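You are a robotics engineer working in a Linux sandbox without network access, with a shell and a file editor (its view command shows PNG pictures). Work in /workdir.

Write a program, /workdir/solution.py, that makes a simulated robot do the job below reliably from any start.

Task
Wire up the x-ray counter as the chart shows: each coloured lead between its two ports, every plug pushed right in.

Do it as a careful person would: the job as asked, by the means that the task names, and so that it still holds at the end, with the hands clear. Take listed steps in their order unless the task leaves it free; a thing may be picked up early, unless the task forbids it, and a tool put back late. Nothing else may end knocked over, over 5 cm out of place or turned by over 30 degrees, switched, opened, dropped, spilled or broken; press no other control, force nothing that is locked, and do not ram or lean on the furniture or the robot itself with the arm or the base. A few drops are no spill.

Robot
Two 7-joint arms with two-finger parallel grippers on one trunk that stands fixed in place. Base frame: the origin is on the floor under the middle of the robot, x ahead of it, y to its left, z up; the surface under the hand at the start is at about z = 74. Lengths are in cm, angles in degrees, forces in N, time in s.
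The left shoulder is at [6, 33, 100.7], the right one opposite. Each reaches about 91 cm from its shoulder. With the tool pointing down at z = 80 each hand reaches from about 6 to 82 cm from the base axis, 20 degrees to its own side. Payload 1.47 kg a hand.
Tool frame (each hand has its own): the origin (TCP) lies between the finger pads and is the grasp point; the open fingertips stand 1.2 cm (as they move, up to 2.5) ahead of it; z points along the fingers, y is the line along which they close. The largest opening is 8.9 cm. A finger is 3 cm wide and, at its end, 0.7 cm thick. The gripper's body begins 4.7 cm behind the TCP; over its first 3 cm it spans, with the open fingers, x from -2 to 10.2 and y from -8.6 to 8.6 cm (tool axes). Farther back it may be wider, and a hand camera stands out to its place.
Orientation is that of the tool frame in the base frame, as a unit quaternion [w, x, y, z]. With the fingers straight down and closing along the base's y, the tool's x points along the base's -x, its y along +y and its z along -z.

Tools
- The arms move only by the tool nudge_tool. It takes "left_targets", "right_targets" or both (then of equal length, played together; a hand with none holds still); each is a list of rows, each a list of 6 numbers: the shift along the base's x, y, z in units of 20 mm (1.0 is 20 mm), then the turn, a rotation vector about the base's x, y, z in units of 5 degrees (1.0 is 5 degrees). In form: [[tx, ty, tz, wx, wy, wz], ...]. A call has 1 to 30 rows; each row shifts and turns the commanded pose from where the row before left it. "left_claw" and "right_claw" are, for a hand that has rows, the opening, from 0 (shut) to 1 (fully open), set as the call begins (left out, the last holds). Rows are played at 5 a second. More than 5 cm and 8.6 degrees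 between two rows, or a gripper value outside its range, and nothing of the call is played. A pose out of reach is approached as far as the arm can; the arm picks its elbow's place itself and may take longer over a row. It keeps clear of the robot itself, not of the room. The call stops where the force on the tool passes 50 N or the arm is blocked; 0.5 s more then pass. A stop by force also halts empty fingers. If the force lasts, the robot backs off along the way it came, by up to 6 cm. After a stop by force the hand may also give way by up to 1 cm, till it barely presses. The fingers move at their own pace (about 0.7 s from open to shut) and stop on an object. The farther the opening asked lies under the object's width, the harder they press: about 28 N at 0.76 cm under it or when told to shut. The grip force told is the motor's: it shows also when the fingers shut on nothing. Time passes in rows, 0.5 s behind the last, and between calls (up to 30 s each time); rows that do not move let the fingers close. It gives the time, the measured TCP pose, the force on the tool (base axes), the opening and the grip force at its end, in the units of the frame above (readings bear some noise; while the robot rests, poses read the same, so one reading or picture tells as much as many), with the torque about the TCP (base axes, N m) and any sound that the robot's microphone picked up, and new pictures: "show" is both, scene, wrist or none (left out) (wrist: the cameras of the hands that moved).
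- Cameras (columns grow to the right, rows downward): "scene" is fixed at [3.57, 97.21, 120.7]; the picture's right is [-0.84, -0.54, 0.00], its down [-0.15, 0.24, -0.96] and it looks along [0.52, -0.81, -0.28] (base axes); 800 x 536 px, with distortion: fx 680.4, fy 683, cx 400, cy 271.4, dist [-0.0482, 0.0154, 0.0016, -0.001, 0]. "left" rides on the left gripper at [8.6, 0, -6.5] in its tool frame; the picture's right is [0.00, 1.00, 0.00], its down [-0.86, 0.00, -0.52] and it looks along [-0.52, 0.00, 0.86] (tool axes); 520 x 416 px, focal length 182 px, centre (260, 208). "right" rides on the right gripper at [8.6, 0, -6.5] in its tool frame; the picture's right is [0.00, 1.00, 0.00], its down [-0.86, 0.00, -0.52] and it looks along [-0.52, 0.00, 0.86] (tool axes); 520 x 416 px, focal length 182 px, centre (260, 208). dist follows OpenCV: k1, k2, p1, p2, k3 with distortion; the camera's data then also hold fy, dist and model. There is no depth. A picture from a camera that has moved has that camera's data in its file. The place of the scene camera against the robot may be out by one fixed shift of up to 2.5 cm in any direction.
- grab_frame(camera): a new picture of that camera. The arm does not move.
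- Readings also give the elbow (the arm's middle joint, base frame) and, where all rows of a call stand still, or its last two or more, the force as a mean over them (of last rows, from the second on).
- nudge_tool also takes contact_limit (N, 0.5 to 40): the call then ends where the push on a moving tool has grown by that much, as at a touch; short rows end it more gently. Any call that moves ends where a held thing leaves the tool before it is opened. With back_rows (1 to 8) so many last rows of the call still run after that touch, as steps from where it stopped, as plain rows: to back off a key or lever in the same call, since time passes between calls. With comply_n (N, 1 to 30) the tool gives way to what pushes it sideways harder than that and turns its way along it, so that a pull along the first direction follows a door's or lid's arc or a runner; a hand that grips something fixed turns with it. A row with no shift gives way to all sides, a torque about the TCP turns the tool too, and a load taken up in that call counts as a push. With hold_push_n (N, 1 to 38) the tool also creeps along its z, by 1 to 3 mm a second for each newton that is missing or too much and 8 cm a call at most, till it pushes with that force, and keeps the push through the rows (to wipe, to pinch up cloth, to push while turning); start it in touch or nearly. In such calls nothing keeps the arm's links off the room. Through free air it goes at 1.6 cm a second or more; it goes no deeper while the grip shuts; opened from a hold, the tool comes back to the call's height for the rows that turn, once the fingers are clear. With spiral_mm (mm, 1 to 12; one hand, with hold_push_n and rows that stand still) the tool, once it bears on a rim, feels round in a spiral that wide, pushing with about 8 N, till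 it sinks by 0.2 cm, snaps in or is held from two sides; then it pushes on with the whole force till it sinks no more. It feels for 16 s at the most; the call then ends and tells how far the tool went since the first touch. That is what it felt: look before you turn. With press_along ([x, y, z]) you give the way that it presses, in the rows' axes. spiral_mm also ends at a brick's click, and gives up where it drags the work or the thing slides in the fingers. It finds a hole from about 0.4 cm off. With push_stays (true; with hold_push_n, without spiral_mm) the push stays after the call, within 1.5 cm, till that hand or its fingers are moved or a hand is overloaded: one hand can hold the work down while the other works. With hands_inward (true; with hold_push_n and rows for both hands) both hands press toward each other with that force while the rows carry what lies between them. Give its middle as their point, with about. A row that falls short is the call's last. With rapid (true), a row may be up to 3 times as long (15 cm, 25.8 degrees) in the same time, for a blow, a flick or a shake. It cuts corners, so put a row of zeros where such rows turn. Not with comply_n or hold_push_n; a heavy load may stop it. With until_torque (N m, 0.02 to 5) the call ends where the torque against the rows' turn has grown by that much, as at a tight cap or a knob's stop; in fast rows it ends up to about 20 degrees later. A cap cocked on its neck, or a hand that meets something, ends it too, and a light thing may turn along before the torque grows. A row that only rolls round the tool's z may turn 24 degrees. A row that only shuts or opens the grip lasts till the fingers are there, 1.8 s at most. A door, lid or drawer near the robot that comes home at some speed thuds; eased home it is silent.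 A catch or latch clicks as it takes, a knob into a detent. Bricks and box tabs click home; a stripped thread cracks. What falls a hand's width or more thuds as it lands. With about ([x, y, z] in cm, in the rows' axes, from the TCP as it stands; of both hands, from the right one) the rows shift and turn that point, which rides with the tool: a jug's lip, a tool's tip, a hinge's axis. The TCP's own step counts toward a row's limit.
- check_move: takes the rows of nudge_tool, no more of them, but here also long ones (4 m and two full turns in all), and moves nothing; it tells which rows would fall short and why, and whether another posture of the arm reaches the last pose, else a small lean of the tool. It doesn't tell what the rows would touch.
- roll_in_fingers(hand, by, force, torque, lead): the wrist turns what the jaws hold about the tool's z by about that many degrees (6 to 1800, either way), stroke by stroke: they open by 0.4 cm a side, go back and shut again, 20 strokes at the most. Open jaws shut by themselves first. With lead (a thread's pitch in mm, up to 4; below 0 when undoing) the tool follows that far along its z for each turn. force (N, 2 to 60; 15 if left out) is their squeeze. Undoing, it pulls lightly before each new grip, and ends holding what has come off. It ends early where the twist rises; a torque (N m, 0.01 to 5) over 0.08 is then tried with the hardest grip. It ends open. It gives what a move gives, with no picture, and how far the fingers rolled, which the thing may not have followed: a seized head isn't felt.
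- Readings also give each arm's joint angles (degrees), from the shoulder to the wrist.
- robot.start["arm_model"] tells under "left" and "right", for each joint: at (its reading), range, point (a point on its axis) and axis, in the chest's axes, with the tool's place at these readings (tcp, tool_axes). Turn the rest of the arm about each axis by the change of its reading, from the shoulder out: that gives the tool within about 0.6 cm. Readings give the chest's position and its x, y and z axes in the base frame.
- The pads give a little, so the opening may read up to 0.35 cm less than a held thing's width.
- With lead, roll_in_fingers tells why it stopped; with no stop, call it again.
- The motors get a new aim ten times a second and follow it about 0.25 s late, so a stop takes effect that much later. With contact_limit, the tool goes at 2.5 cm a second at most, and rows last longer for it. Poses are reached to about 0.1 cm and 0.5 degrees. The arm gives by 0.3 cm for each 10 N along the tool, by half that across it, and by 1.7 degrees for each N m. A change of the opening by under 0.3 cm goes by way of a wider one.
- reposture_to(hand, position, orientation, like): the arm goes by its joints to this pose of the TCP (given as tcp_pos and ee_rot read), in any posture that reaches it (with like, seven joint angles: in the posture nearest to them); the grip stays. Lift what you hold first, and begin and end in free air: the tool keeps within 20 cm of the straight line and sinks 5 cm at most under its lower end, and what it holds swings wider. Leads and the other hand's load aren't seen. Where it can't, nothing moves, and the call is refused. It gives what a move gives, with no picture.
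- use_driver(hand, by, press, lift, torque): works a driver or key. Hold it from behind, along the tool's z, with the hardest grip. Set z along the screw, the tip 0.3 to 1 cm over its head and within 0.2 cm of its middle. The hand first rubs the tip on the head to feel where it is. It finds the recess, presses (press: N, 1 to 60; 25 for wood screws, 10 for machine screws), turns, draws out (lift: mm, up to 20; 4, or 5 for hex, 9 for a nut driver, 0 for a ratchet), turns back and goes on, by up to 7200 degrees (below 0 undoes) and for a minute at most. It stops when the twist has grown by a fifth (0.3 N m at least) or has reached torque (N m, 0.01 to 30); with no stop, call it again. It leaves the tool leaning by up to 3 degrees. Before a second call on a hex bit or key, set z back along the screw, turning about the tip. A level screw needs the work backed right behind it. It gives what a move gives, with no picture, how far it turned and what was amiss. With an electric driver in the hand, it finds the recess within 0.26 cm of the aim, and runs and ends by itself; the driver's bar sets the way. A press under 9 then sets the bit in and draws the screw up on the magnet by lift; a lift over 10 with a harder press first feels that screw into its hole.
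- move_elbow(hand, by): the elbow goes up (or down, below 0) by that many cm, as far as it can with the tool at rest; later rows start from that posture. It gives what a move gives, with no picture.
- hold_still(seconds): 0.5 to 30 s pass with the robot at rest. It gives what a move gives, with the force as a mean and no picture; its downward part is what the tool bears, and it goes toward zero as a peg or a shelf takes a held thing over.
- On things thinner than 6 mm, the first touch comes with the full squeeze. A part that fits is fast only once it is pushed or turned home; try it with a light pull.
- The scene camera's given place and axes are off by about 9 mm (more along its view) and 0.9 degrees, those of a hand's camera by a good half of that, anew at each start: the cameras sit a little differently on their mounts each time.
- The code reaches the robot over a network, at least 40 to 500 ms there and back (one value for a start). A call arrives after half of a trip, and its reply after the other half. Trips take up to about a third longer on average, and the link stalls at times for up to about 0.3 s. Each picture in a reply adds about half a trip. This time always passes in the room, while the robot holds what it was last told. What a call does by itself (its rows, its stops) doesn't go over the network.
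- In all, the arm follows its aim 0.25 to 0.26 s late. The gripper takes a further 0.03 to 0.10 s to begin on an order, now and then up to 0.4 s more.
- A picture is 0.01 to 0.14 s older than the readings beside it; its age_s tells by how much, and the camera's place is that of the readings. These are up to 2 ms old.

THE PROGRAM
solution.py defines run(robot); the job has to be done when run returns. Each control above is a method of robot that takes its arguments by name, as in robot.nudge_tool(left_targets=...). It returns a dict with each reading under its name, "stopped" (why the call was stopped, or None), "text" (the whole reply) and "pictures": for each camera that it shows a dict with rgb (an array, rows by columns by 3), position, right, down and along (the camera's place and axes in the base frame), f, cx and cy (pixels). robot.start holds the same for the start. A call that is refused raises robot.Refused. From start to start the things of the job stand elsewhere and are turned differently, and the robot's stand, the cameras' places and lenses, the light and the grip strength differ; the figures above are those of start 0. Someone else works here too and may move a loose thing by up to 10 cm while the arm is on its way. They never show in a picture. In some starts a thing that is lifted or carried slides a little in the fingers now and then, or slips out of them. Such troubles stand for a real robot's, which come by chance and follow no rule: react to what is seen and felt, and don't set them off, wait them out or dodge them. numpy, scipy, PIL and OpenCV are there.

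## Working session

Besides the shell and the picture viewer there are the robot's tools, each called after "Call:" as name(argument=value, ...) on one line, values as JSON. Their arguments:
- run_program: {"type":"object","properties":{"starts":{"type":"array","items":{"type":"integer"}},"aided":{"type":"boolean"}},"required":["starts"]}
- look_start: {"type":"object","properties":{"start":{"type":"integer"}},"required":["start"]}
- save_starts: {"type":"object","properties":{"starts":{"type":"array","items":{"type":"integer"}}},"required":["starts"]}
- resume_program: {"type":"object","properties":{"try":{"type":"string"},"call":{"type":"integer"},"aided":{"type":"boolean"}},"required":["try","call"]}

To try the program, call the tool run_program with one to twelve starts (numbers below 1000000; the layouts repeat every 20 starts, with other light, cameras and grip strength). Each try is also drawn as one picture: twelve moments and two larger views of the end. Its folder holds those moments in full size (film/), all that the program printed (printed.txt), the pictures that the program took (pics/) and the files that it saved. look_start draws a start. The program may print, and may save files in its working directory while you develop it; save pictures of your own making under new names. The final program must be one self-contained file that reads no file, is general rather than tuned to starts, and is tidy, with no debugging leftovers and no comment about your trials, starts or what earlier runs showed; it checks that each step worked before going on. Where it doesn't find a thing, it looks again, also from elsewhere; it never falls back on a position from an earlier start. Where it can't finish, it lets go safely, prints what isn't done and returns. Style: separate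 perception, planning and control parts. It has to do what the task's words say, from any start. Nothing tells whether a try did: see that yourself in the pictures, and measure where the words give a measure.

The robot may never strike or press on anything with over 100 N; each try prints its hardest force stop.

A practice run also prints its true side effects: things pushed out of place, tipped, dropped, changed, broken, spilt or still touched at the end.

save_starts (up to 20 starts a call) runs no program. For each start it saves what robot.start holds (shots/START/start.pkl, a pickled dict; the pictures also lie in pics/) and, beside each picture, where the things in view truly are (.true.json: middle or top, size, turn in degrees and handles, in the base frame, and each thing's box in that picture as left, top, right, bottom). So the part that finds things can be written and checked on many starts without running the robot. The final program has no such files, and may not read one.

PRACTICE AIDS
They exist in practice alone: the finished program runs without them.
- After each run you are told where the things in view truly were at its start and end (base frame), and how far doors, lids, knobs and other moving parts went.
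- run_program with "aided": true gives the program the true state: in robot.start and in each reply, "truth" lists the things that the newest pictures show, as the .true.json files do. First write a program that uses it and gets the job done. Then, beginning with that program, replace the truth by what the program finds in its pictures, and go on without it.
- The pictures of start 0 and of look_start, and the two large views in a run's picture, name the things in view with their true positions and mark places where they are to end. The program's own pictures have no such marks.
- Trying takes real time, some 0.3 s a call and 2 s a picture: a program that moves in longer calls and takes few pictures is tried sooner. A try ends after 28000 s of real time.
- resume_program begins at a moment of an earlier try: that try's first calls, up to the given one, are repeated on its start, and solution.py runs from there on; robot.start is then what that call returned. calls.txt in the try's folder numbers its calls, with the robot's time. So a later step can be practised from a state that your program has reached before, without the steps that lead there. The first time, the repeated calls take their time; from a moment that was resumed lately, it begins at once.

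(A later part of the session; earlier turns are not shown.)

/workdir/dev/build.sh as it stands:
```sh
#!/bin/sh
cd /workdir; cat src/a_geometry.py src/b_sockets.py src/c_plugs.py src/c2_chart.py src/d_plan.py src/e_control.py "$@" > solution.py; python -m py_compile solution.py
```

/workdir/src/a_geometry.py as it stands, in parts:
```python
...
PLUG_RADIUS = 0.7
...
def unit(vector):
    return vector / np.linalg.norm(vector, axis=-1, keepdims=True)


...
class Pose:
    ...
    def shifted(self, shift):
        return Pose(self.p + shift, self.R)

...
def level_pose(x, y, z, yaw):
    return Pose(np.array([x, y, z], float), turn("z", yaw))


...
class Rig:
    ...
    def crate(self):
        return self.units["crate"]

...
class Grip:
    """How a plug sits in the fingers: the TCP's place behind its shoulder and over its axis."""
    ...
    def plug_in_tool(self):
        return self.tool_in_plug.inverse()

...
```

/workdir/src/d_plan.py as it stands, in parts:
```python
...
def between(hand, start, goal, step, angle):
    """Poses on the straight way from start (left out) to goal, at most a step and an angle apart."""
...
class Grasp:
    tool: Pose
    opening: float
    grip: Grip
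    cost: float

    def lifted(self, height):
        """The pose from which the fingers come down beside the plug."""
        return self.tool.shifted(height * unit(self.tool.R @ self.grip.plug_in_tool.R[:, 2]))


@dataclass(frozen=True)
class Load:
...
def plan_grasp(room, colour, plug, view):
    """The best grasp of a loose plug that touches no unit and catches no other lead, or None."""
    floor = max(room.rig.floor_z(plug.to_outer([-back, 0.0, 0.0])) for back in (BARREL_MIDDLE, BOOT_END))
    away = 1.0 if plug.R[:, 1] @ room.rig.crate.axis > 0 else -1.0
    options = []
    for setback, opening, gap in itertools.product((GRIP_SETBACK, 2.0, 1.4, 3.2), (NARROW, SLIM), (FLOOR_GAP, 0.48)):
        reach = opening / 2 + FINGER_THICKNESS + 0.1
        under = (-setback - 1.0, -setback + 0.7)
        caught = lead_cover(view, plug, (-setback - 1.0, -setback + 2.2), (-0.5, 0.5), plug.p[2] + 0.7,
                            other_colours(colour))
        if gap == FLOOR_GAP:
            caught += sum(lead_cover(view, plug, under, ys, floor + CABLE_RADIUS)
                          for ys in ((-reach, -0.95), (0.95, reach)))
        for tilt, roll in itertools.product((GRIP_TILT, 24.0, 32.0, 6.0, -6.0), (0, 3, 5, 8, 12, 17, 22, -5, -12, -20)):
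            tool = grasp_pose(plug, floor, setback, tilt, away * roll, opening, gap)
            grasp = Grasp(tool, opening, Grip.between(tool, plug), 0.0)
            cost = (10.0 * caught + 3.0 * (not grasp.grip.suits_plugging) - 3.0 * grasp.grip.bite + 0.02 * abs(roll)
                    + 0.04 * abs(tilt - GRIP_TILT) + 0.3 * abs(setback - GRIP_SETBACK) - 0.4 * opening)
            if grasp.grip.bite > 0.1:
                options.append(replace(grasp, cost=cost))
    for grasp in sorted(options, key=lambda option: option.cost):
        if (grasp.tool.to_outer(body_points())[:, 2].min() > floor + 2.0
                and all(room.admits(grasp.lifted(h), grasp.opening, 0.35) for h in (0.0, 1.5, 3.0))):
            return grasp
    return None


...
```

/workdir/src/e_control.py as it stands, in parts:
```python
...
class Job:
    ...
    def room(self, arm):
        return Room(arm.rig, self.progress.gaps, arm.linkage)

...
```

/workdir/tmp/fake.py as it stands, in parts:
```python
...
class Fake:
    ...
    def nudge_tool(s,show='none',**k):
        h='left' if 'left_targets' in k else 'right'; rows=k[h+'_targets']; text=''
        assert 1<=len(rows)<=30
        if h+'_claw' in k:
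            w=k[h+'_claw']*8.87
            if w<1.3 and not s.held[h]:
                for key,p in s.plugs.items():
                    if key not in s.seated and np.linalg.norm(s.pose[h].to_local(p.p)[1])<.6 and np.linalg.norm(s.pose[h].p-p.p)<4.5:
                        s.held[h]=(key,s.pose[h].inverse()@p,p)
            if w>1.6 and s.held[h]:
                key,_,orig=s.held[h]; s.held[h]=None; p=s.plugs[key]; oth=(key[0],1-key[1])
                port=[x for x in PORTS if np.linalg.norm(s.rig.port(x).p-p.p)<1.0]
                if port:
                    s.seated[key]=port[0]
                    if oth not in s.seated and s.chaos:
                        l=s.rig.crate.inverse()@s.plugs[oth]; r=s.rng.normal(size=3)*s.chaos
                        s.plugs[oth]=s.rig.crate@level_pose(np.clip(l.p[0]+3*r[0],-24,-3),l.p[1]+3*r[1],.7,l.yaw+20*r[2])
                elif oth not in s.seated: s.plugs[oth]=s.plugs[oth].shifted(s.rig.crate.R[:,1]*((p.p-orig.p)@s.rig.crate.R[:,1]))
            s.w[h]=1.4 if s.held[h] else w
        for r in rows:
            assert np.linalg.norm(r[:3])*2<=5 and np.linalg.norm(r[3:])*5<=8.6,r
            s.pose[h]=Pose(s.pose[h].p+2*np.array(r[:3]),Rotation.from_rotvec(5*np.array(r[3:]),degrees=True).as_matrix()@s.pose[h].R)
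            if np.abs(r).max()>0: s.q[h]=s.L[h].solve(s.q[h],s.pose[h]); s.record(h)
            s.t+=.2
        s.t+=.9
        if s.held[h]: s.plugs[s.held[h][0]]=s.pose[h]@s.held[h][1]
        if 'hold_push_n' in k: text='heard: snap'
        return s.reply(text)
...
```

```bash
cd /workdir && python - <<'E'
p='tmp/fake.py'; s=open(p).read()
s=s.replace("                if port:\n","                if not port: s.plugs[key]=p=level_pose(*p.p[:2],75.5,p.yaw)\n                if port:\n")
open(p,'w').write(s)
p='src/d_plan.py'; s=open(p).read()
s=s.replace('''    grip: Grip
    cost: float

    def lifted(self, height):
        """The pose from which the fingers come down beside the plug."""
        return self.tool.shifted(height * unit(self.tool.R @ self.grip.plug_in_tool.R[:, 2]))
''','''    grip: Grip
    slant: np.ndarray  # level shift of the way down for each cm that the fingers are above the plug
    cost: float = 0.0

    def lifted(self, height):
        """The pose from which the fingers come down beside the plug."""
        normal = self.tool.R @ self.grip.plug_in_tool.R[:, 2]
        return self.tool.shifted(height * normal + max(0.0, height - 2 * PLUG_RADIUS) * self.slant)
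''')
s=s.replace('''grasp = Grasp(tool, opening, Grip.between(tool, plug), 0.0)''','''grasp = Grasp(tool, opening, Grip.between(tool, plug), np.zeros(3))''')
s=s.replace('''                options.append(replace(grasp, cost=cost))
''','''                options += [replace(grasp, cost=cost), replace(grasp, slant=-room.rig.crate.axis, cost=cost + 0.1)]
''')
s=s.replace("for h in (0.0, 1.5, 3.0))):","for h in (0.0, 1.4, 2.2, 3.0))):")
open(p,'w').write(s)
E
V=1 python tmp/fake.py 9 2>&1 | uniq | sed 's/\([0-9]\.[0-9]\)[0-9]*/\1/g' | head -95
```

```text
== 9 [53.4   2.2 74.8 ] 1.0
Done: all four leads are right in their ports.
  sim 556 cpu 37 swings 24 near 19
   l min [-105  -34 -113  106  -86   12 -173   18  125   23  -11] max [107  28 137 163  25  75 -31  48 130  49   3] at 363
   r min [ -46  -37   -1   55  -62   25 -166   19  115   23   -9] max [ 45  55  86 163  33  95  -7  35 130  62   0] at 248
16 swing right [  20.   13.   23.  105.  -13.   57. -132.]
34 search 
34 look_over  20.0 -12.0
37 look_over  -2.0 -12.0
43 drag red DETECTOR HV left (-9.8,37.8,91) 17.0
     grasp o2.5 tilt 16 bite 0.6 a[91. 16.  0.]
51 swing left [  39.   18.  -59.  123.   21.   49. -121.]
     grasp o2.5 tilt 16 bite 0.6 a[91. 16.  0.]
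61 put_down  54.8
70 look_over  33.0
76 drag green DETECTOR SIGNAL left (-17.2,40.3,91) 11.0
     grasp o2.5 tilt 16 bite 0.6 a[91. 16.  0.]
92 put_down  51.3
101 look_over  20.0
107 drag blue ANALYSER IN left (-6.1,22.7,91) 8.0
     grasp o2.0 tilt 16 bite 0.4 a[91. 16. -5.]
123 put_down  30.7
132 look_over  10.9
138 connect green AMPLIFIER IN right (-17.2,-11.2,-89)
     grasp o2.5 tilt 16 bite 0.6 a[-89.  16.   0.]
176 look_over  -0.5
179 connect blue AMPLIFIER OUT right (-6.1,-8.7,-89)
180 swing right [  -5.   34.   56.   86.  -20.   81. -129.]
     grasp o2.0 tilt 16 bite 0.2 a[-89.  16.  12.]
197 put_down  -8.6
205 look_over  -8.6
209 swing right [ -6.  28.  55. 112. -36.  69. -25.]
210 swing right [ 12.  21.  33. 113. -25.  64. -32.]
214 connect blue AMPLIFIER OUT right (-7.5,-8.7,-89)
     grasp o2.5 tilt 16 bite 0.6 a[-89.  16.   0.]
250 look_over  -2.6
251 swing right [ -11.   19.   48.  125.  -41.   35. -115.]
254 connect yellow COUNTER IN right (-13.4,-13.7,-89)
     grasp o2.5 tilt 16 bite 0.6 a[-89.  16.   0.]
261 swing right [-11. -34.  42. 160.  29.  51. -84.]
     grasp o2.5 tilt 16 bite 0.6 a[-89.  16.   0.]
290 look_over  -4.8
293 connect yellow ANALYSER OUT left (-13.4,25.8,91)
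     grasp o2.5 tilt 16 bite 0.6 a[91. 16.  0.]
329 look_over  9.5
332 connect blue ANALYSER IN left (-7.0,30.7,91)
     grasp o2.5 tilt 16 bite 0.6 a[91. 16.  0.]
354 swing left [-75.  -8.  85. 139. -11.  46. -71.]
371 look_over  11.6
372 swing left [ -94.  -14.  125.  133.    6.   25. -150.]
373 swing left [ -80.  -23.  112.  132.   25.   28. -164.]
376 connect red HV SUPPLY OUT right (-9.8,11.2,-89)
     grasp o2.5 tilt 6 bite 0.6 a[-89.   6.   0.]
395 put_down  11.2
405 look_over  11.2
410 connect red HV SUPPLY OUT right (-10.0,11.2,-39)
     grasp o2.5 tilt 16 bite 0.6 a[-39.  16.   0.]
444 look_over  6.8
448 connect red DETECTOR HV left (-10.0,54.8,91)
449 swing right [  12.   42.   48.   70.  -22.   86. -125.]
     grasp o2.5 tilt 16 bite 0.6 a[91. 16.  0.]
470 swing left [-57.  -2.  31. 142. -23.  35. -96.]
471 swing left [-34.  -2.   9. 142. -25.  36. -95.]
473 swing left [-11.  -2. -14. 142. -26.  36. -94.]
493 look_over  22.3
495 connect green DETECTOR SIGNAL left (-17.0,51.3,91)
     grasp o2.5 tilt 16 bite 0.6 a[91. 16.  0.]
514 swing left [ 20. -23. -46. 155. -47.  45. -78.]
532 look_over  24.6
534 look_over  22.0
535 swing left [  70.    0.  -64.  117.    2.   73. -169.]
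536 swing left [  48.    0.  -41.  117.    2.   73. -169.]
538 swing left [  25.    0.  -19.  117.    2.   73. -169.]
539 swing left [   2.    0.    4.  117.    2.   73. -169.]
540 swing left [ -20.    0.   27.  117.    2.   73. -169.]
542 swing left [ -43.    0.   49.  117.    2.   73. -169.]
543 swing left [ -65.    0.   72.  117.    2.   73. -168.]
545 look_over  -2.0
546 swing left [ -40.    2.   52.  115.    1.   73. -168.]
547 swing left [ -18.    1.   29.  115.    1.   73. -168.]
```

```bash
cd /workdir; ls; ls src dev tmp; wc -l src/*; cat dev/build.sh; cat src/a_geometry.py
```

```text
__pycache__
dev
pics
runs
shots
solution.py
src
src_009
start0
tmp
dev:
base.py
build.sh
e1.py
e2.py
e3.py
e4.py
e5.py
e6.py
kin.py
sheet.py
tail.py
x1.py
x2.py
x3.py

src:
a_geometry.py
b_sockets.py
c2_chart.py
c_plugs.py
d_plan.py
e_control.py

tmp:
a.png
b.png
c.png
edit1.py
fake.py
g.py
items.pkl
k.py
lib.py
m1.py
m2.py
q.py
q1.py
q2.py
q3.py
scenes0.png
scenes1.png
scenes2.png
scenes3.png
scenes4.png
sim.py
t1.py
t_chart.py
t_dim.py
t_held.py
t_kin.py
t_near.py
t_order.py
t_plan.py
t_plug.py
t_q.py
t_show.py
t_show2.py
t_sock.py
t_st.py
t_wall.py
v1.py
v2.py
v3.py
w.py
x3.pkl
  247 src/a_geometry.py
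  242 src/b_sockets.py
   51 src/c2_chart.py
  260 src/c_plugs.py
  497 src/d_plan.py
  610 src/e_control.py
 1907 total
#!/bin/sh
cd /workdir; cat src/a_geometry.py src/b_sockets.py src/c_plugs.py src/c2_chart.py src/d_plan.py src/e_control.py "$@" > solution.py; python -m py_compile solution.py
"""Wires up the x-ray counter: each coloured lead between the two ports that the chart joins.

Lengths are in cm, angles in degrees, forces in N. The file has four parts: the sizes of the
equipment and some geometry, perception, planning, and control.
"""
import functools
import itertools
from collections import Counter
from dataclasses import dataclass, replace

import cv2
import numpy as np
from scipy import ndimage
from scipy.optimize import least_squares
from scipy.spatial import ConvexHull
from scipy.spatial.transform import Rotation

# ----------------------------------------------------------------------------------------------
# Equipment and geometry
# ----------------------------------------------------------------------------------------------

HANDS = ("left", "right")
SIDE = {"left": 1.0, "right": -1.0}
COLOURS = ("red", "green", "blue", "yellow")

TABLE_Z = 74.0
BOARD_THICKNESS = 0.8

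# Each unit has a frame at the middle of its front panel's foot: x into the panel, y to the left.
# The ports are listed from left to right, as on the chart, with their unit and their y.
PORTS = {
    "DETECTOR SIGNAL": ("detector", 2.3),
    "DETECTOR HV": ("detector", -2.3),
    "HV SUPPLY OUT": ("crate", 12.75),
    "ANALYSER IN": ("crate", 6.35),
    "ANALYSER OUT": ("crate", 2.15),
    "AMPLIFIER IN": ("crate", -2.15),
    "AMPLIFIER OUT": ("crate", -6.35),
    "COUNTER IN": ("crate", -10.65),
    "COUNTER GATE": ("crate", -14.85),
}
PORT_HEIGHT = 5.0
BOARD_X, BOARD_Y = (-21.5, 15.5), (-28.0, 46.0)  # in the crate's frame
DETECTOR_Y = 30.0  # where on the board the search for the detector begins

# Boxes (x range, y range, z range) in each unit's frame: its housing first, then knobs, foot, handles.
SOLIDS = {
    "crate": [((0, 14), (-18, 18), (0, 16)),
              *(((-1.2, 0), (y - 1.1, y + 1.1), (9.9, 12.1)) for y in (12.75, 4.25, -4.25)),
              *(((-8.2, 2.2), (y - 0.8, y + 0.8), (0, 2.0)) for y in (44.5, -26.5))],
    "detector": [((0, 13), (-4.5, 4.5), (0, 10.6)), ((-1, 13), (-6, 6), (0, 1.0))],
}
NEAR_WALL = ((-60, 40), (-70, -43), (0, 80))  # in the crate's frame
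TRUNK = ((-20, 12), (-24, 24), (0, 135))  # in the base frame

# A plug has its origin on its axis at the shoulder, which meets the panel when it is right in.
PLUG_RADIUS = 0.7
COLLAR_END, BARREL_END, BOOT_END = 0.8, 2.8, 4.0  # distances behind the shoulder
BOOT_RADII = (0.4, 0.28)
CABLE_RADIUS = 0.225
PIN_LENGTH = {"red": 3.0, "green": 1.0, "blue": 1.0, "yellow": 1.0}

UP = np.array([0.0, 0.0, 1.0])


def turn(axis, angle):
    return Rotation.from_euler(axis, angle, degrees=True).as_matrix()


def wrap(angle):
    return (angle + 180.0) % 360.0 - 180.0


def within(value, bounds):
    return min(bounds) < value < max(bounds)


def unit(vector):
    return vector / np.linalg.norm(vector, axis=-1, keepdims=True)


def bearing(vector):
    return float(np.degrees(np.arctan2(vector[1], vector[0])))


def attitude(yaw, pitch=0.0, roll=0.0):
    """Axes of a thing whose x points along `yaw`, nose up by `pitch`, rolled about the level."""
    return turn("z", yaw) @ turn("x", roll) @ turn("y", -pitch)


def tool_attitude(yaw, tilt=0.0, roll=0.0):
    """Fingers down and leaning toward `yaw` by `tilt`, with the hand camera behind them."""
    return attitude(yaw, tilt, roll) @ np.diag([-1.0, 1.0, -1.0])


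@dataclass(frozen=True)
class Pose:
    """A frame: its origin and its axes (as columns) in the frame that holds it."""
    p: np.ndarray
    R: np.ndarray

    def to_outer(self, points):
        return np.asarray(points, float) @ self.R.T + self.p

    def to_local(self, points):
        return (np.asarray(points, float) - self.p) @ self.R

    def __matmul__(self, other):
        return Pose(self.to_outer(other.p), self.R @ other.R)

    def inverse(self):
        return Pose(-self.p @ self.R, self.R.T)

    def shifted(self, shift):
        return Pose(self.p + shift, self.R)

    @property
    def axis(self):
        return self.R[:, 0]

    @property
    def yaw(self):
        return bearing(self.axis)

    @property
    def pitch(self):
        return float(np.degrees(np.arcsin(np.clip(self.axis[2], -1.0, 1.0))))


def level_pose(x, y, z, yaw):
    return Pose(np.array([x, y, z], float), turn("z", yaw))


BASE = level_pose(0, 0, 0, 0)


def port_in_unit(port):
    return np.array([0.0, PORTS[port][1], PORT_HEIGHT])


def ports_of(name):
    return [port for port, (owner, _) in PORTS.items() if owner == name]


@dataclass
class Rig:
    """Where the crate and the detector stand."""
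    units: dict

    @property
    def crate(self):
        return self.units["crate"]

    @property
    def board_z(self):
        return self.crate.p[2]

    def port(self, port):
        """The pose of a plug that is right in this port."""
        owner = self.units[PORTS[port][0]]
        return Pose(owner.to_outer(port_in_unit(port)), owner.R)

    def y_of(self, pose):
        """How far to the left of the crate's middle the pose is."""
        return float(self.crate.to_local(pose.p)[1])

    def covers(self, point):
        """Whether the point lies within a unit's housing, seen from above."""
        for name, ((xs, ys, _), *_) in SOLIDS.items():
            x, y, _ = self.units[name].to_local(point)
            if xs[0] < x < xs[1] and ys[0] < y < ys[1]:
                return True
        return False

    def floor_z(self, point):
        x, y, _ = self.crate.to_local(point)
        on_board = BOARD_X[0] < x < BOARD_X[1] and BOARD_Y[0] < y < BOARD_Y[1]
        return self.board_z - (0.0 if on_board else BOARD_THICKNESS)


FINGER_TIP, FINGER_HALF_WIDTH, FINGER_THICKNESS = 2.5, 1.55, 0.7
FULL_OPENING = 8.87


def corners(xs, ys, zs):
    return np.array(list(itertools.product(xs, ys, zs)), float)


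def finger_parts(opening):
    """Convex pieces of the two fingers in the tool's frame, each given by its corners."""
    inner = opening / 2
    knuckle = min(5.15 + inner, 8.6)
    tip = FINGER_TIP - 1.3 * max(0.0, (opening - 3.0) / (FULL_OPENING - 3.0)) ** 2
    width = (-FINGER_HALF_WIDTH, FINGER_HALF_WIDTH)
    one = [corners(width, (inner, inner + FINGER_THICKNESS), (tip - 4.0, tip)),
           corners(width, (inner + FINGER_THICKNESS, inner + 1.3), (tip - 4.0, tip - 1.2)),
           np.vstack([corners((-0.9, 0.9), (inner + 0.5, inner + 2.4), (tip - 2.8,)),
                      corners((-0.9, 0.9), (1.0, knuckle), (-4.7,))])]
    return one + [part * [1, -1, 1] for part in one]


def body_parts():
    """Convex pieces of the gripper's body, its camera and the wrist, in the tool's frame."""
    ring = np.radians(np.arange(0, 360, 30))
    wrist = np.array([(6.0 * np.cos(a), 6.0 * np.sin(a), z) for a in ring for z in (-15.0, -24.0)])
    camera = [(x, y, z) for x, z in ((9.9, -6.7), (11.1, -8.7), (8.6, -10.2), (7.5, -8.2))
              for y in (-1.4, 1.4)]
    return [corners((-2.3, 2.3), (-5.1, 5.1), (-4.7, -8.0)),
            np.vstack([corners((-2.3, 2.3), (-5.1, 5.1), (-8.0,)),
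                       corners((-3.4, 3.4), (-5.1, 5.1), (-14.0,))]),
            corners((-5.5, -3.3), (-1.7, 1.7), (-8.1, -11.8)), np.array(camera), wrist]


@dataclass(frozen=True)
class Grip:
    """How a plug sits in the fingers: the TCP's place behind its shoulder and over its axis."""
    setback: float
    height: float
    tilt: float

    @classmethod
    def between(cls, tool, plug):
        """The grip that results when the fingers shut on the plug and bring it to their middle."""
        x, _, z = tool.to_local(plug.p)
        along = plug.axis @ tool.R
        tilt = np.arctan2(along[2], -along[0])
        return cls(float(z * np.sin(tilt) - x * np.cos(tilt)), float(z * np.cos(tilt) + x * np.sin(tilt)),
                   float(np.degrees(tilt)))

    @property
    def tool_in_plug(self):
        return Pose(np.array([-self.setback, 0.0, self.height]), tool_attitude(0.0, self.tilt))

    @property
    def plug_in_tool(self):
        return self.tool_in_plug.inverse()

    @property
    def bite(self):
        """How far the fingers' lowest corner reaches past the plug's axis."""
        tilt = np.radians(self.tilt)
        return FINGER_TIP * np.cos(tilt) + FINGER_HALF_WIDTH * abs(np.sin(tilt)) - self.height

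    @property
    def suits_plugging(self):
        """Whether the grip is firm, and the hand stays off the panel with the plug right in."""
        return self.bite > 0.3 and self.tilt > 13.0 and 2.3 < self.setback < 3.0
```

```bash
cd /workdir; cat src/d_plan.py | head -420
```

```text
# ----------------------------------------------------------------------------------------------
# Planning: the arm's posture
# ----------------------------------------------------------------------------------------------

WRIST_LENGTH = 24.7  # from the TCP back to where the wrist bends
ELBOW_RANGE = {"left": (7.0, 52.0), "right": (7.0, 35.0)}  # out from the middle; the wall is on the right
UPPER_ARM_TWIST = 110.0


def wrist_angles(hand, pose):
    """Yaw, tilt and roll of the tool, the yaw counted within the turn that this wrist allows."""
    yaw, roll, pitch = Rotation.from_matrix(pose.R @ tool_attitude(0).T).as_euler("ZXY", degrees=True)
    middle = 110.0 * SIDE[hand]
    return np.array([middle + wrap(yaw - middle), -pitch, roll])


def between(hand, start, goal, step, angle):
    """Poses on the straight way from start (left out) to goal, at most a step and an angle apart."""
    first, last = wrist_angles(hand, start), wrist_angles(hand, goal)
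    count = max(1, int(np.ceil(np.linalg.norm(goal.p - start.p) / step)),
                int(np.ceil(1.1 * np.linalg.norm(last - first) / angle)))
    return [Pose(start.p + (goal.p - start.p) * k / count, tool_attitude(*(first + (last - first) * k / count)))
            for k in range(1, count + 1)]


def path_through(hand, start, waypoints, step, angle):
    return [pose for a, b in zip([start, *waypoints], waypoints) for pose in between(hand, a, b, step, angle)]


class Linkage:
    """An arm's chain of joints, from which its posture along a move is foreseen."""

    def __init__(self, reply, hand):
        model = reply["arm_model"][hand]
        chest = Pose(np.array(reply["chest position"], float), np.array(reply["chest axes"], float).T)
        self.hand = hand
        self.zero, self.limits = np.array(model["at"], float), np.array(model["range"], float)
        self.points, self.axes = chest.to_outer(model["point"]), unit(np.array(model["axis"]) @ chest.R.T)
        self.tool = chest @ Pose(np.array(model["tcp"], float), np.array(model["tool_axes"], float).T)

    def reaches(self, pose, spare=0.0):
        """Whether the pose leaves the elbow neither folded nor stretched, and the wrist within its turn."""
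        span = pose.to_outer([0.0, 0.0, -WRIST_LENGTH]) - self.points[0]
        turned = SIDE[self.hand] * (wrist_angles(self.hand, pose)[0] - bearing(span))
        return within(np.linalg.norm(span), (20.0 + spare, 63.0 - spare)) and within(turned, (-8.0, 340.0))

    def chain(self, angles):
        """The tool's pose, the joints' places, and how the tool moves with each joint."""
        turns = Rotation.from_rotvec(self.axes * (angles - self.zero)[:, None], degrees=True).as_matrix()
        frame, points, axes = BASE, [], []
        for point, axis, R in zip(self.points, self.axes, turns):
            points.append(frame.to_outer(point))
            axes.append(frame.R @ axis)
            frame = frame @ Pose(point - R @ point, R)
        tool, points = frame @ self.tool, np.array(points)
        return tool, points, np.vstack([np.cross(axes, tool.p - points).T, np.transpose(axes)])

    def solve(self, angles, pose):
        """The posture that reaches a nearby pose with the least motion of the joints, as the robot does."""
        for _ in range(2):
            tool, _, jacobian = self.chain(angles)
            miss = np.r_[pose.p - tool.p, Rotation.from_matrix(pose.R @ tool.R.T).as_rotvec()]
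            angles = angles + np.degrees(np.linalg.pinv(jacobian) @ miss)
        return angles

    def strain(self, angles):
        """Above 0 where a joint is near its stop, the upper arm is wound up or the elbow sticks out."""
        elbow = SIDE[self.hand] * self.chain(angles)[1][3, 1]
        inner, outer = ELBOW_RANGE[self.hand]
        past_stop = np.maximum(self.limits[:, 0] - angles, angles - self.limits[:, 1]).max()
        return max(inner - elbow, elbow - outer, (past_stop + 4.0) / 2, (abs(angles[2]) - UPPER_ARM_TWIST) / 10)

    def worst_strain(self, angles, path):
        return max(map(self.strain, list(itertools.accumulate(path, self.solve, initial=angles))[1:]))

    def swings(self, angles, sign):
        """The postures, 8 degrees apart, that follow when the elbow swings one way with the tool at rest."""
        tool, _, jacobian = self.chain(angles)
        way, allowed = sign * np.linalg.svd(jacobian)[2][-1], max(self.strain(angles), 0.0) + 0.5
        for _ in range(30):
            idle = np.linalg.svd(self.chain(angles)[2])[2][-1]
            way = idle * np.sign(idle @ way)
            angles = self.solve(angles + 8.0 * way, tool)
            if self.strain(angles) > allowed:
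                break
            yield angles


def plan_swing(linkage, angles, path):
    """The postures through which to swing the elbow before the path, and the strain that is left."""
    best = (linkage.worst_strain(angles, path), [])
    if best[0] > 0.0:
        for sign in (1.0, -1.0):
            postures = list(linkage.swings(angles, sign))
            for count, posture in enumerate(postures, 1):
                strain = max(linkage.worst_strain(posture, path), -2.5) + 0.03 * count
                if strain < best[0] - 0.1:
                    best = (strain, postures[:count][::-4][::-1])
    return best[1], best[0]


# ----------------------------------------------------------------------------------------------
# Planning: room for the hand
# ----------------------------------------------------------------------------------------------

TRAVEL_HEIGHT = 10.5  # of the TCP over the board: the fingers then pass over every lead
NARROW = 2.5  # the opening with which an empty hand travels


def surface_points(part, spacing):
    points = []
    for a, b, c in part[ConvexHull(part).simplices]:
        n = int(np.ceil(max(np.linalg.norm(b - a), np.linalg.norm(c - a), np.linalg.norm(c - b)) / spacing))
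        points += [a + (b - a) * i / n + (c - a) * j / n for i in range(n + 1) for j in range(n + 1 - i)]
    cells = np.unique(np.round(np.array(points) / spacing), axis=0, return_index=True)[1]
    return np.vstack([part, np.array(points)[cells]])


@functools.lru_cache(maxsize=None)
def body_points():
    return np.vstack([surface_points(part, 1.1) for part in body_parts()])


@functools.lru_cache(maxsize=None)
def hand_points(opening):
    return np.vstack([body_points(), *(surface_points(part, 0.7) for part in finger_parts(opening))])


def plug_points(colour, grip):
    ring = np.c_[np.zeros(len(RING)), PLUG_RADIUS * RING][::3]
    points = np.vstack([ring, ring - [BARREL_END, 0, 0], [[PIN_LENGTH[colour], 0, 0]]])
    return grip.plug_in_tool.to_outer(points)


class Room:
    """Where a hand can be: within its arm's reach, and clear of the units, seated plugs, wall and trunk."""

    def __init__(self, rig, seated_ports, linkage):
        self.rig, self.linkage, self.hand = rig, linkage, linkage.hand
        boxes = {name: list(solids) for name, solids in SOLIDS.items()}
        boxes["crate"].append(NEAR_WALL)
        for port in seated_ports:
            name, y = PORTS[port]
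            boxes[name].append(((-5.5, 0), (y - 0.7, y + 0.7), (PORT_HEIGHT - 0.7, PORT_HEIGHT + 0.7)))
        self.solids = [(rig.units[name], np.array(boxes[name])) for name in boxes] + [(BASE, np.array([TRUNK]))]

    def clearance(self, tool, points):
        least = np.inf
        for frame, boxes in self.solids:
            local = (frame.inverse() @ tool).to_outer(points)[:, None]
            gaps = np.maximum(boxes[..., 0] - local, local - boxes[..., 1])
            distance = np.linalg.norm(np.maximum(gaps, 0), axis=-1) + np.minimum(gaps.max(axis=-1), 0)
            least = min(least, distance.min())
        return float(least)

    def admits(self, tool, opening, margin, spare_reach=0.0):
        return self.linkage.reaches(tool, spare_reach) and self.clearance(tool, hand_points(opening)) > margin


def plan_route(room, start, goal, points):
    """Waypoints to the goal: straight if there is room, else by way of the front or over the top."""
    crate = room.rig.crate

    def out(pose, distance):
        return pose.shifted(crate.axis * min(0.0, -distance - crate.to_local(pose.p)[0]))

    def up(pose):
        return pose.shifted(UP * max(0.0, room.rig.board_z + 22.0 - pose.p[2]))

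    def spare(route):
        """The least room on the way, less a margin that narrows near tight ends."""
        return min(room.clearance(pose, points)
                   - min(1.5, *(gap - 0.1 + 0.15 * np.linalg.norm(pose.p - end.p) for end, gap in ends))
                   for pose in path_through(room.hand, start, route, 1.5, 7.0))

    ends = [(pose, room.clearance(pose, points)) for pose in (start, goal)]
    routes = [[goal], [out(goal, 10), goal], [out(start, 11), out(goal, 11), goal],
              [out(start, 14), out(goal, 14), goal], [up(start), up(goal), goal],
              [out(start, 12), up(out(start, 12)), up(out(goal, 12)), out(goal, 12), goal]]
    spares = []
    for route in routes:
        spares.append(spare(route))
        if spares[-1] >= 0:
            return route
    return routes[int(np.argmax(spares))]


def rise_pose(room, pose, points):
    """Where to go from a low pose to reach the travelling height: up, and outward if need be."""
    rise = UP * max(0.0, room.rig.board_z + TRAVEL_HEIGHT - pose.p[2])
    start = min(room.clearance(pose, points), 0.8) - 0.1

    def spare(goal):
        return min(room.clearance(pose.shifted((goal.p - pose.p) * k / 6), points) for k in range(1, 7))

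    goals = [pose.shifted(rise - outward * room.rig.crate.axis) for outward in (0.0, 1.0, 2.0, 3.5, 6.0)]
    return next((goal for goal in goals if spare(goal) >= start), max(goals, key=spare))


# ----------------------------------------------------------------------------------------------
# Planning: where to look from
# ----------------------------------------------------------------------------------------------

def aim_camera(eye, target, distance, yaw, tilt, roll=0.0, aside=26.0):
    """The tool's pose that sees the target `aside` degrees from the fingers' direction."""
    axes = tool_attitude(yaw, tilt, roll)
    sight = axes @ np.array([-np.sin(np.radians(aside)), 0.0, np.cos(np.radians(aside))])
    return Pose(target - distance * sight - axes @ eye.mount.p, axes)


def easy_yaw(hand, crate, y):
    """Facing the panels, but turned outward toward the board's ends, where the wrist needs that."""
    outward = SIDE[hand] * crate.to_outer([-12.0, y, 0.0])[1]
    return crate.yaw + SIDE[hand] * max(0.0, 1.8 * (outward - 24.0))


def survey_poses(eye, crate, y):
    """Views of the panels from several sides, from which the camera's true place follows."""
    side, target = SIDE[eye.hand], crate.to_outer([0.0, y, PORT_HEIGHT])
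    return [aim_camera(eye, target, distance, crate.yaw + side * yaw, tilt, side * roll)
            for distance, yaw, tilt, roll in ((28, 0, 22, 0), (20, -15, 39, 20), (21, 30, 34, -20), (25, 0, 8, 0))]


def parking_pose(hand, crate, work_y):
    """Over its own end of the board, out of the way of the other hand, which works at `work_y`."""
    y = max(44.0, work_y + 30.0) if hand == "left" else -25.0
    crowded = abs(y - work_y) < 27.0
    return Pose(crate.to_outer([-12.0, y, 36.0 if crowded else 23.0]),
                tool_attitude(easy_yaw(hand, crate, y) + 20.0 * SIDE[hand]))


def chart_poses(eye, crate):
    """Views over the units of the back of the table, where a chart can stand."""
    return [aim_camera(eye, crate.to_outer([30.0, y, 17.0]), distance, crate.yaw + yaw, 42.0, aside=18.0)
            for y, distance, yaw in ((42, 40, 12), (36, 48, 0), (50, 38, 25), (15, 46, -10), (-10, 50, -25))]


def overview_pose(eye, crate, y, x):
    """From high above: the board's front part and the plugs in the panels."""
    return aim_camera(eye, crate.to_outer([x, y, 0.0]), 29.0, easy_yaw(eye.hand, crate, y), -10.0, aside=10.0)


def plug_view_pose(room, eye, plug, other_view=None):
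    """A pose that looks down on the plug, from above or from well beside another view; or None."""
    frame = level_pose(*barrel_middle(plug), plug.yaw)

    def cost(offset):
        along, across, height = offset
        apart = abs(abs(across - frame.to_local(other_view.camera().p)[1]) - 9.0) if other_view else 0.0
        return 0.6 * height + 0.4 * abs(along) + 0.5 * abs(across) + 1.5 * apart

    offsets = itertools.product((0, -3, -6, -9, 5), np.arange(-15.0, 15.1, 1.5), (17, 22, 28))
    poses = (aim_camera(eye, frame.to_outer([along, across, 0.0]), height, plug.yaw, 0.0, aside=0.0)
             for along, across, height in sorted(offsets, key=cost))
    return next((pose for pose in poses if room.admits(pose, NARROW, 1.0, 2.0)), None)


# ----------------------------------------------------------------------------------------------
# Planning: grasps
# ----------------------------------------------------------------------------------------------

GRIP_TILT, GRIP_SETBACK = 16.0, 2.6
FLOOR_GAP = 0.07
SLIM = 2.0  # the least opening that passes round a plug


@dataclass(frozen=True)
class Grasp:
    tool: Pose
    opening: float
    grip: Grip
    slant: np.ndarray  # level shift of the way down for each cm that the fingers are above the plug
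    cost: float = 0.0

    def lifted(self, height):
        """The pose from which the fingers come down beside the plug."""
        normal = self.tool.R @ self.grip.plug_in_tool.R[:, 2]
        return self.tool.shifted(height * normal + max(0.0, height - 2 * PLUG_RADIUS) * self.slant)


@dataclass(frozen=True)
class Load:
    """A plug in the fingers, with the pose in which it lay and a view of that place from above."""
    colour: str
    grip: Grip
    origin: Pose
    view: ColourView


def other_colours(colour):
    return [other for other in COLOURS if other != colour]


def grasp_pose(plug, floor, setback, tilt, roll, opening, gap):
    """The tool's pose round the plug, as deep as the floor lets the open fingers go."""
    frame = Pose(plug.p, plug.R @ turn("x", roll))
    deepest = Grip(setback, 0.0, tilt).bite - 0.66
    tool = frame @ Grip(setback, deepest, tilt).tool_in_plug
    lowest = tool.to_outer(np.vstack(finger_parts(opening)))[:, 2].min()
    return tool.shifted(frame.R[:, 2] * max(0.0, floor + gap - lowest) / frame.R[2, 2])


def plan_grasp(room, colour, plug, view):
    """The best grasp of a loose plug that touches no unit and catches no other lead, or None."""
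    floor = max(room.rig.floor_z(plug.to_outer([-back, 0.0, 0.0])) for back in (BARREL_MIDDLE, BOOT_END))
    away = 1.0 if plug.R[:, 1] @ room.rig.crate.axis > 0 else -1.0
    options = []
    for setback, opening, gap in itertools.product((GRIP_SETBACK, 2.0, 1.4, 3.2), (NARROW, SLIM), (FLOOR_GAP, 0.48)):
        reach = opening / 2 + FINGER_THICKNESS + 0.1
        under = (-setback - 1.0, -setback + 0.7)
        caught = lead_cover(view, plug, (-setback - 1.0, -setback + 2.2), (-0.5, 0.5), plug.p[2] + 0.7,
                            other_colours(colour))
        if gap == FLOOR_GAP:
            caught += sum(lead_cover(view, plug, under, ys, floor + CABLE_RADIUS)
                          for ys in ((-reach, -0.95), (0.95, reach)))
        for tilt, roll in itertools.product((GRIP_TILT, 24.0, 32.0, 6.0, -6.0), (0, 3, 5, 8, 12, 17, 22, -5, -12, -20)):
            tool = grasp_pose(plug, floor, setback, tilt, away * roll, opening, gap)
            grasp = Grasp(tool, opening, Grip.between(tool, plug), np.zeros(3))
            cost = (10.0 * caught + 3.0 * (not grasp.grip.suits_plugging) - 3.0 * grasp.grip.bite + 0.02 * abs(roll)
                    + 0.04 * abs(tilt - GRIP_TILT) + 0.3 * abs(setback - GRIP_SETBACK) - 0.4 * opening)
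            if grasp.grip.bite > 0.1:
                options += [replace(grasp, cost=cost), replace(grasp, slant=-room.rig.crate.axis, cost=cost + 0.1)]
    for grasp in sorted(options, key=lambda option: option.cost):
        if (grasp.tool.to_outer(body_points())[:, 2].min() > floor + 2.0
                and all(room.admits(grasp.lifted(h), grasp.opening, 0.35) for h in (0.0, 1.4, 2.2, 3.0))):
            return grasp
    return None


def plugging_pose(port, grip, gap):
    """The tool's pose with the plug in line with the port and its shoulder `gap` short of it."""
    return (port @ grip.tool_in_plug).shifted(-gap * port.axis)


def pressing_pose(port, gap):
    """The tool's pose with the fingers' front corners astride the boot, `gap` behind a seated barrel."""
    corner = tool_attitude(0.0, GRIP_TILT) @ [-FINGER_HALF_WIDTH, 0.0, FINGER_TIP]
    return plugging_pose(port, Grip(BARREL_END + corner[0], -corner[2], GRIP_TILT), gap)


def plan_resting_place(room, load, y):
    """Where to lay a held plug down near `y`: much as it lay, clear of other leads and easy to grasp."""
    rig, side = room.rig, SIDE[room.hand]
    origin_x = rig.crate.to_local(load.origin.p)[0]
    heading = side * (wrist_angles(room.hand, Pose(load.origin.p, tool_attitude(load.origin.yaw)))[0] - rig.crate.yaw)

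    def place(x, shift, turned):
        plug = rig.crate @ level_pose(x, y + shift, 0.0, side * max(min(heading, 110.0) - turned, 0.0))
        return plug.shifted(UP * (rig.floor_z(barrel_middle(plug)) + PLUG_RADIUS - plug.p[2]))

    def cost(spot):
        x, shift, turned = spot
        cover = lead_cover(load.view, place(*spot), (-BOOT_END, PIN_LENGTH[load.colour]), (-1.7, 1.7),
                           rig.board_z + CABLE_RADIUS, other_colours(load.colour))
        return cover + 0.3 * abs(x - origin_x) + 0.6 * abs(shift) + 0.05 * turned

    spots = itertools.product(np.arange(-17.0, -6.9, 0.5), np.arange(-6.0, 6.1, 1.5), (0.0, 25.0, 50.0))
    regrasp = Grip(GRIP_SETBACK, 2.2, GRIP_TILT)
    return next((plug for plug in itertools.starmap(place, sorted(spots, key=cost))
                 if room.admits(plug @ regrasp.tool_in_plug, SLIM, 0.8, 2.5)
                 and room.admits(plug @ load.grip.tool_in_plug, SLIM, 0.8)), place(-12.0, 0.0, 0.0))


def likely_end(rig, spots, anchors):
    """Where a lead whose plug does not show may end: over the table's edge, or far from its other end."""
    places = np.array([spot.p for spot in spots])
    depths = rig.crate.to_local(places)[:, 0]
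    if depths.min() < -23.0:
        return places[depths.argmin()] - 5.0 * rig.crate.axis
    anchor = np.mean(anchors or places, axis=0)
    end = places[np.linalg.norm(places - anchor, axis=1).argmax()]
    return end + 5.0 * unit(end - anchor)


def plan_haul(room, view, colour, spots, end):
    """The tool's poses for pinching a cable near its loose end, and for laying that end in the open."""
    crate = room.rig.crate

    def cost(spot):
        crowded = lead_cover(view, spot, (-1.7, 1.7), (-1.9, 1.9), spot.p[2], other_colours(colour))
        return np.linalg.norm(spot.p - end) + 10.0 * crowded

    for spot in sorted(spots, key=cost):
        heading = wrap(spot.yaw + 180.0 * (spot.axis @ (end - spot.p) < 0) - crate.yaw)
        side = np.sign(heading) if within(abs(heading), (30.0, 150.0)) else SIDE[room.hand]
        x, y, _ = crate.to_local(spot.p)
        place = crate.to_outer([-11.0, np.clip(y + 0.8 * side * max(0.0, -11.0 - x), -20.0, 48.0), FINGER_TIP + 0.6])
        for yaw, turned in itertools.product((spot.yaw, spot.yaw + 180.0), (wrap(90.0 * side - heading), 0.0)):
            pinch = Pose(spot.p + UP * (FINGER_TIP - CABLE_RADIUS + FLOOR_GAP), tool_attitude(yaw))
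            release = Pose(place, tool_attitude(yaw + turned))
            swing = wrist_angles(room.hand, release)[0] - wrist_angles(room.hand, pinch)[0]
            if abs(swing - turned) < 1.0 and all(room.admits(pose.shifted(height * UP), SLIM, 0.4)
                                                 for pose in (pinch, release) for height in (0.0, 5.0)):
                return pinch, release
    return None


# ----------------------------------------------------------------------------------------------
# Planning: the order of the work
# ----------------------------------------------------------------------------------------------

# Along the crate's y: where each hand can pick a plug up, and where it can push one in.
PICKING_RANGE = {"left": (-24.0, 57.0), "right": (-33.0, 34.0)}
PLUGGING_RANGE = {"left": (-9.0, 45.0), "right": (-30.0, 22.0)}
SNAG_COST, DRAG_COST = 10.0, 3.0


def other_hand(hand):
    return HANDS[1 - HANDS.index(hand)]


def nearer_hand(y):
    return "left" if y > 5.0 else "right"


@dataclass(frozen=True, eq=False)
class Errand:
    """A loose plug and the port it belongs in, with their places in the crate's frame."""
```

```bash
cd /workdir; cat src/d_plan.py | tail -n +421
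```

```text
    colour: str
    plug: Pose
    port: str
    plug_x: float
    plug_y: float
    port_y: float
    hand: str


def choose_hand(rig, plug, port_y, side):
    """If it can, the hand on the `side` of this end of the lead: that one turns the cable into a plain loop."""
    yaw = wrap(plug.yaw - rig.crate.yaw)
    return min(HANDS, key=lambda hand: (not within(rig.y_of(plug), np.add(PICKING_RANGE[hand], (-5.0, 5.0))),
                                        within(SIDE[hand] * yaw, (-90.0, -25.0)),
                                        not within(port_y, PLUGGING_RANGE[hand]), hand != side))


def list_errands(rig, colour, ports, empty, plugs):
    """Pairs a lead's loose plugs with its empty ports so that its ends do not cross."""
    def errand(plug, port):
        port_y = rig.y_of(rig.port(port))
        hand = choose_hand(rig, plug, port_y, HANDS[ports.index(port)])
        return Errand(colour, plug, port, *rig.crate.to_local(plug.p)[:2], port_y, hand)

    pairings = ([errand(*pair) for pair in zip(plugs, order)] for order in itertools.permutations(empty))
    return min(pairings, key=lambda errands: sum((e.plug_y - e.port_y) ** 2 for e in errands))


def snag(hanging_y, from_y, to_y):
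    """1 if a plug carried between these places crosses a hanging cable; less if it only starts near it."""
    if (hanging_y - to_y) * (from_y - to_y) < 0:
        return 0.0
    return float(np.clip(1.0 - (abs(hanging_y - to_y) - abs(from_y - to_y)) / 4.5, 0.0, 1.0))


def harm(first, later):
    """The cost of doing one errand before another.

    A cable that hangs from its port is in the way of the plugs that have to cross it. And the cables
    are stiff: an end carried toward the other, still loose end pushes that one about.
    """
    if first.colour != later.colour:
        return SNAG_COST * snag(first.port_y, later.plug_y, later.port_y)
    pushed = (first.port_y - first.plug_y) * np.sign(later.plug_y - first.plug_y)
    return max(0.0, pushed - np.clip(-first.plug_x - 3.5, 0.0, 9.0))


def harms_by_first(errands):
    """For each errand, the least harm of doing all of them with that one first."""
    harms = [[harm(first, later) for later in errands] for first in errands]

    @functools.lru_cache(maxsize=None)
    def by_first(left):
        return [sum(harms[i][j] for j in left - {i}) + min(by_first(left - {i}), default=0.0) for i in sorted(left)]

    return by_first(frozenset(range(len(errands))))


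def plan_drag(errands, hanging_ys):
    """A plug and the shift along y by which to draw its whole lead to a better place, or None."""
    best = (min(harms_by_first(errands)), None)
    for pulled, trailing in itertools.permutations(errands, 2):
        for shift in np.sign(pulled.plug_y - trailing.plug_y) * np.arange(4.0, 25.0):
            if pulled.colour == trailing.colour and within(pulled.plug_y + shift, PICKING_RANGE[pulled.hand]):
                after = [replace(e, plug_y=e.plug_y + shift * (e.colour == pulled.colour)) for e in errands]
                snags = sum(snag(y, pulled.plug_y, pulled.plug_y + shift) for y in hanging_ys)
                cost = min(harms_by_first(after)) + SNAG_COST * snags + DRAG_COST + 0.05 * abs(shift)
                if cost < best[0]:
                    best = (cost, (pulled, shift))
    return best[1]


def next_errand(errands, attempts, hand):
    """The one that does least harm, unless it keeps failing; among equals, the hand at work goes on."""
    costs = [harm + 0.3 * (errand.hand != hand) + 100.0 * (attempts[errand.port] // 5)
             for errand, harm in zip(errands, harms_by_first(errands))]
    return errands[int(np.argmin(costs))]
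```

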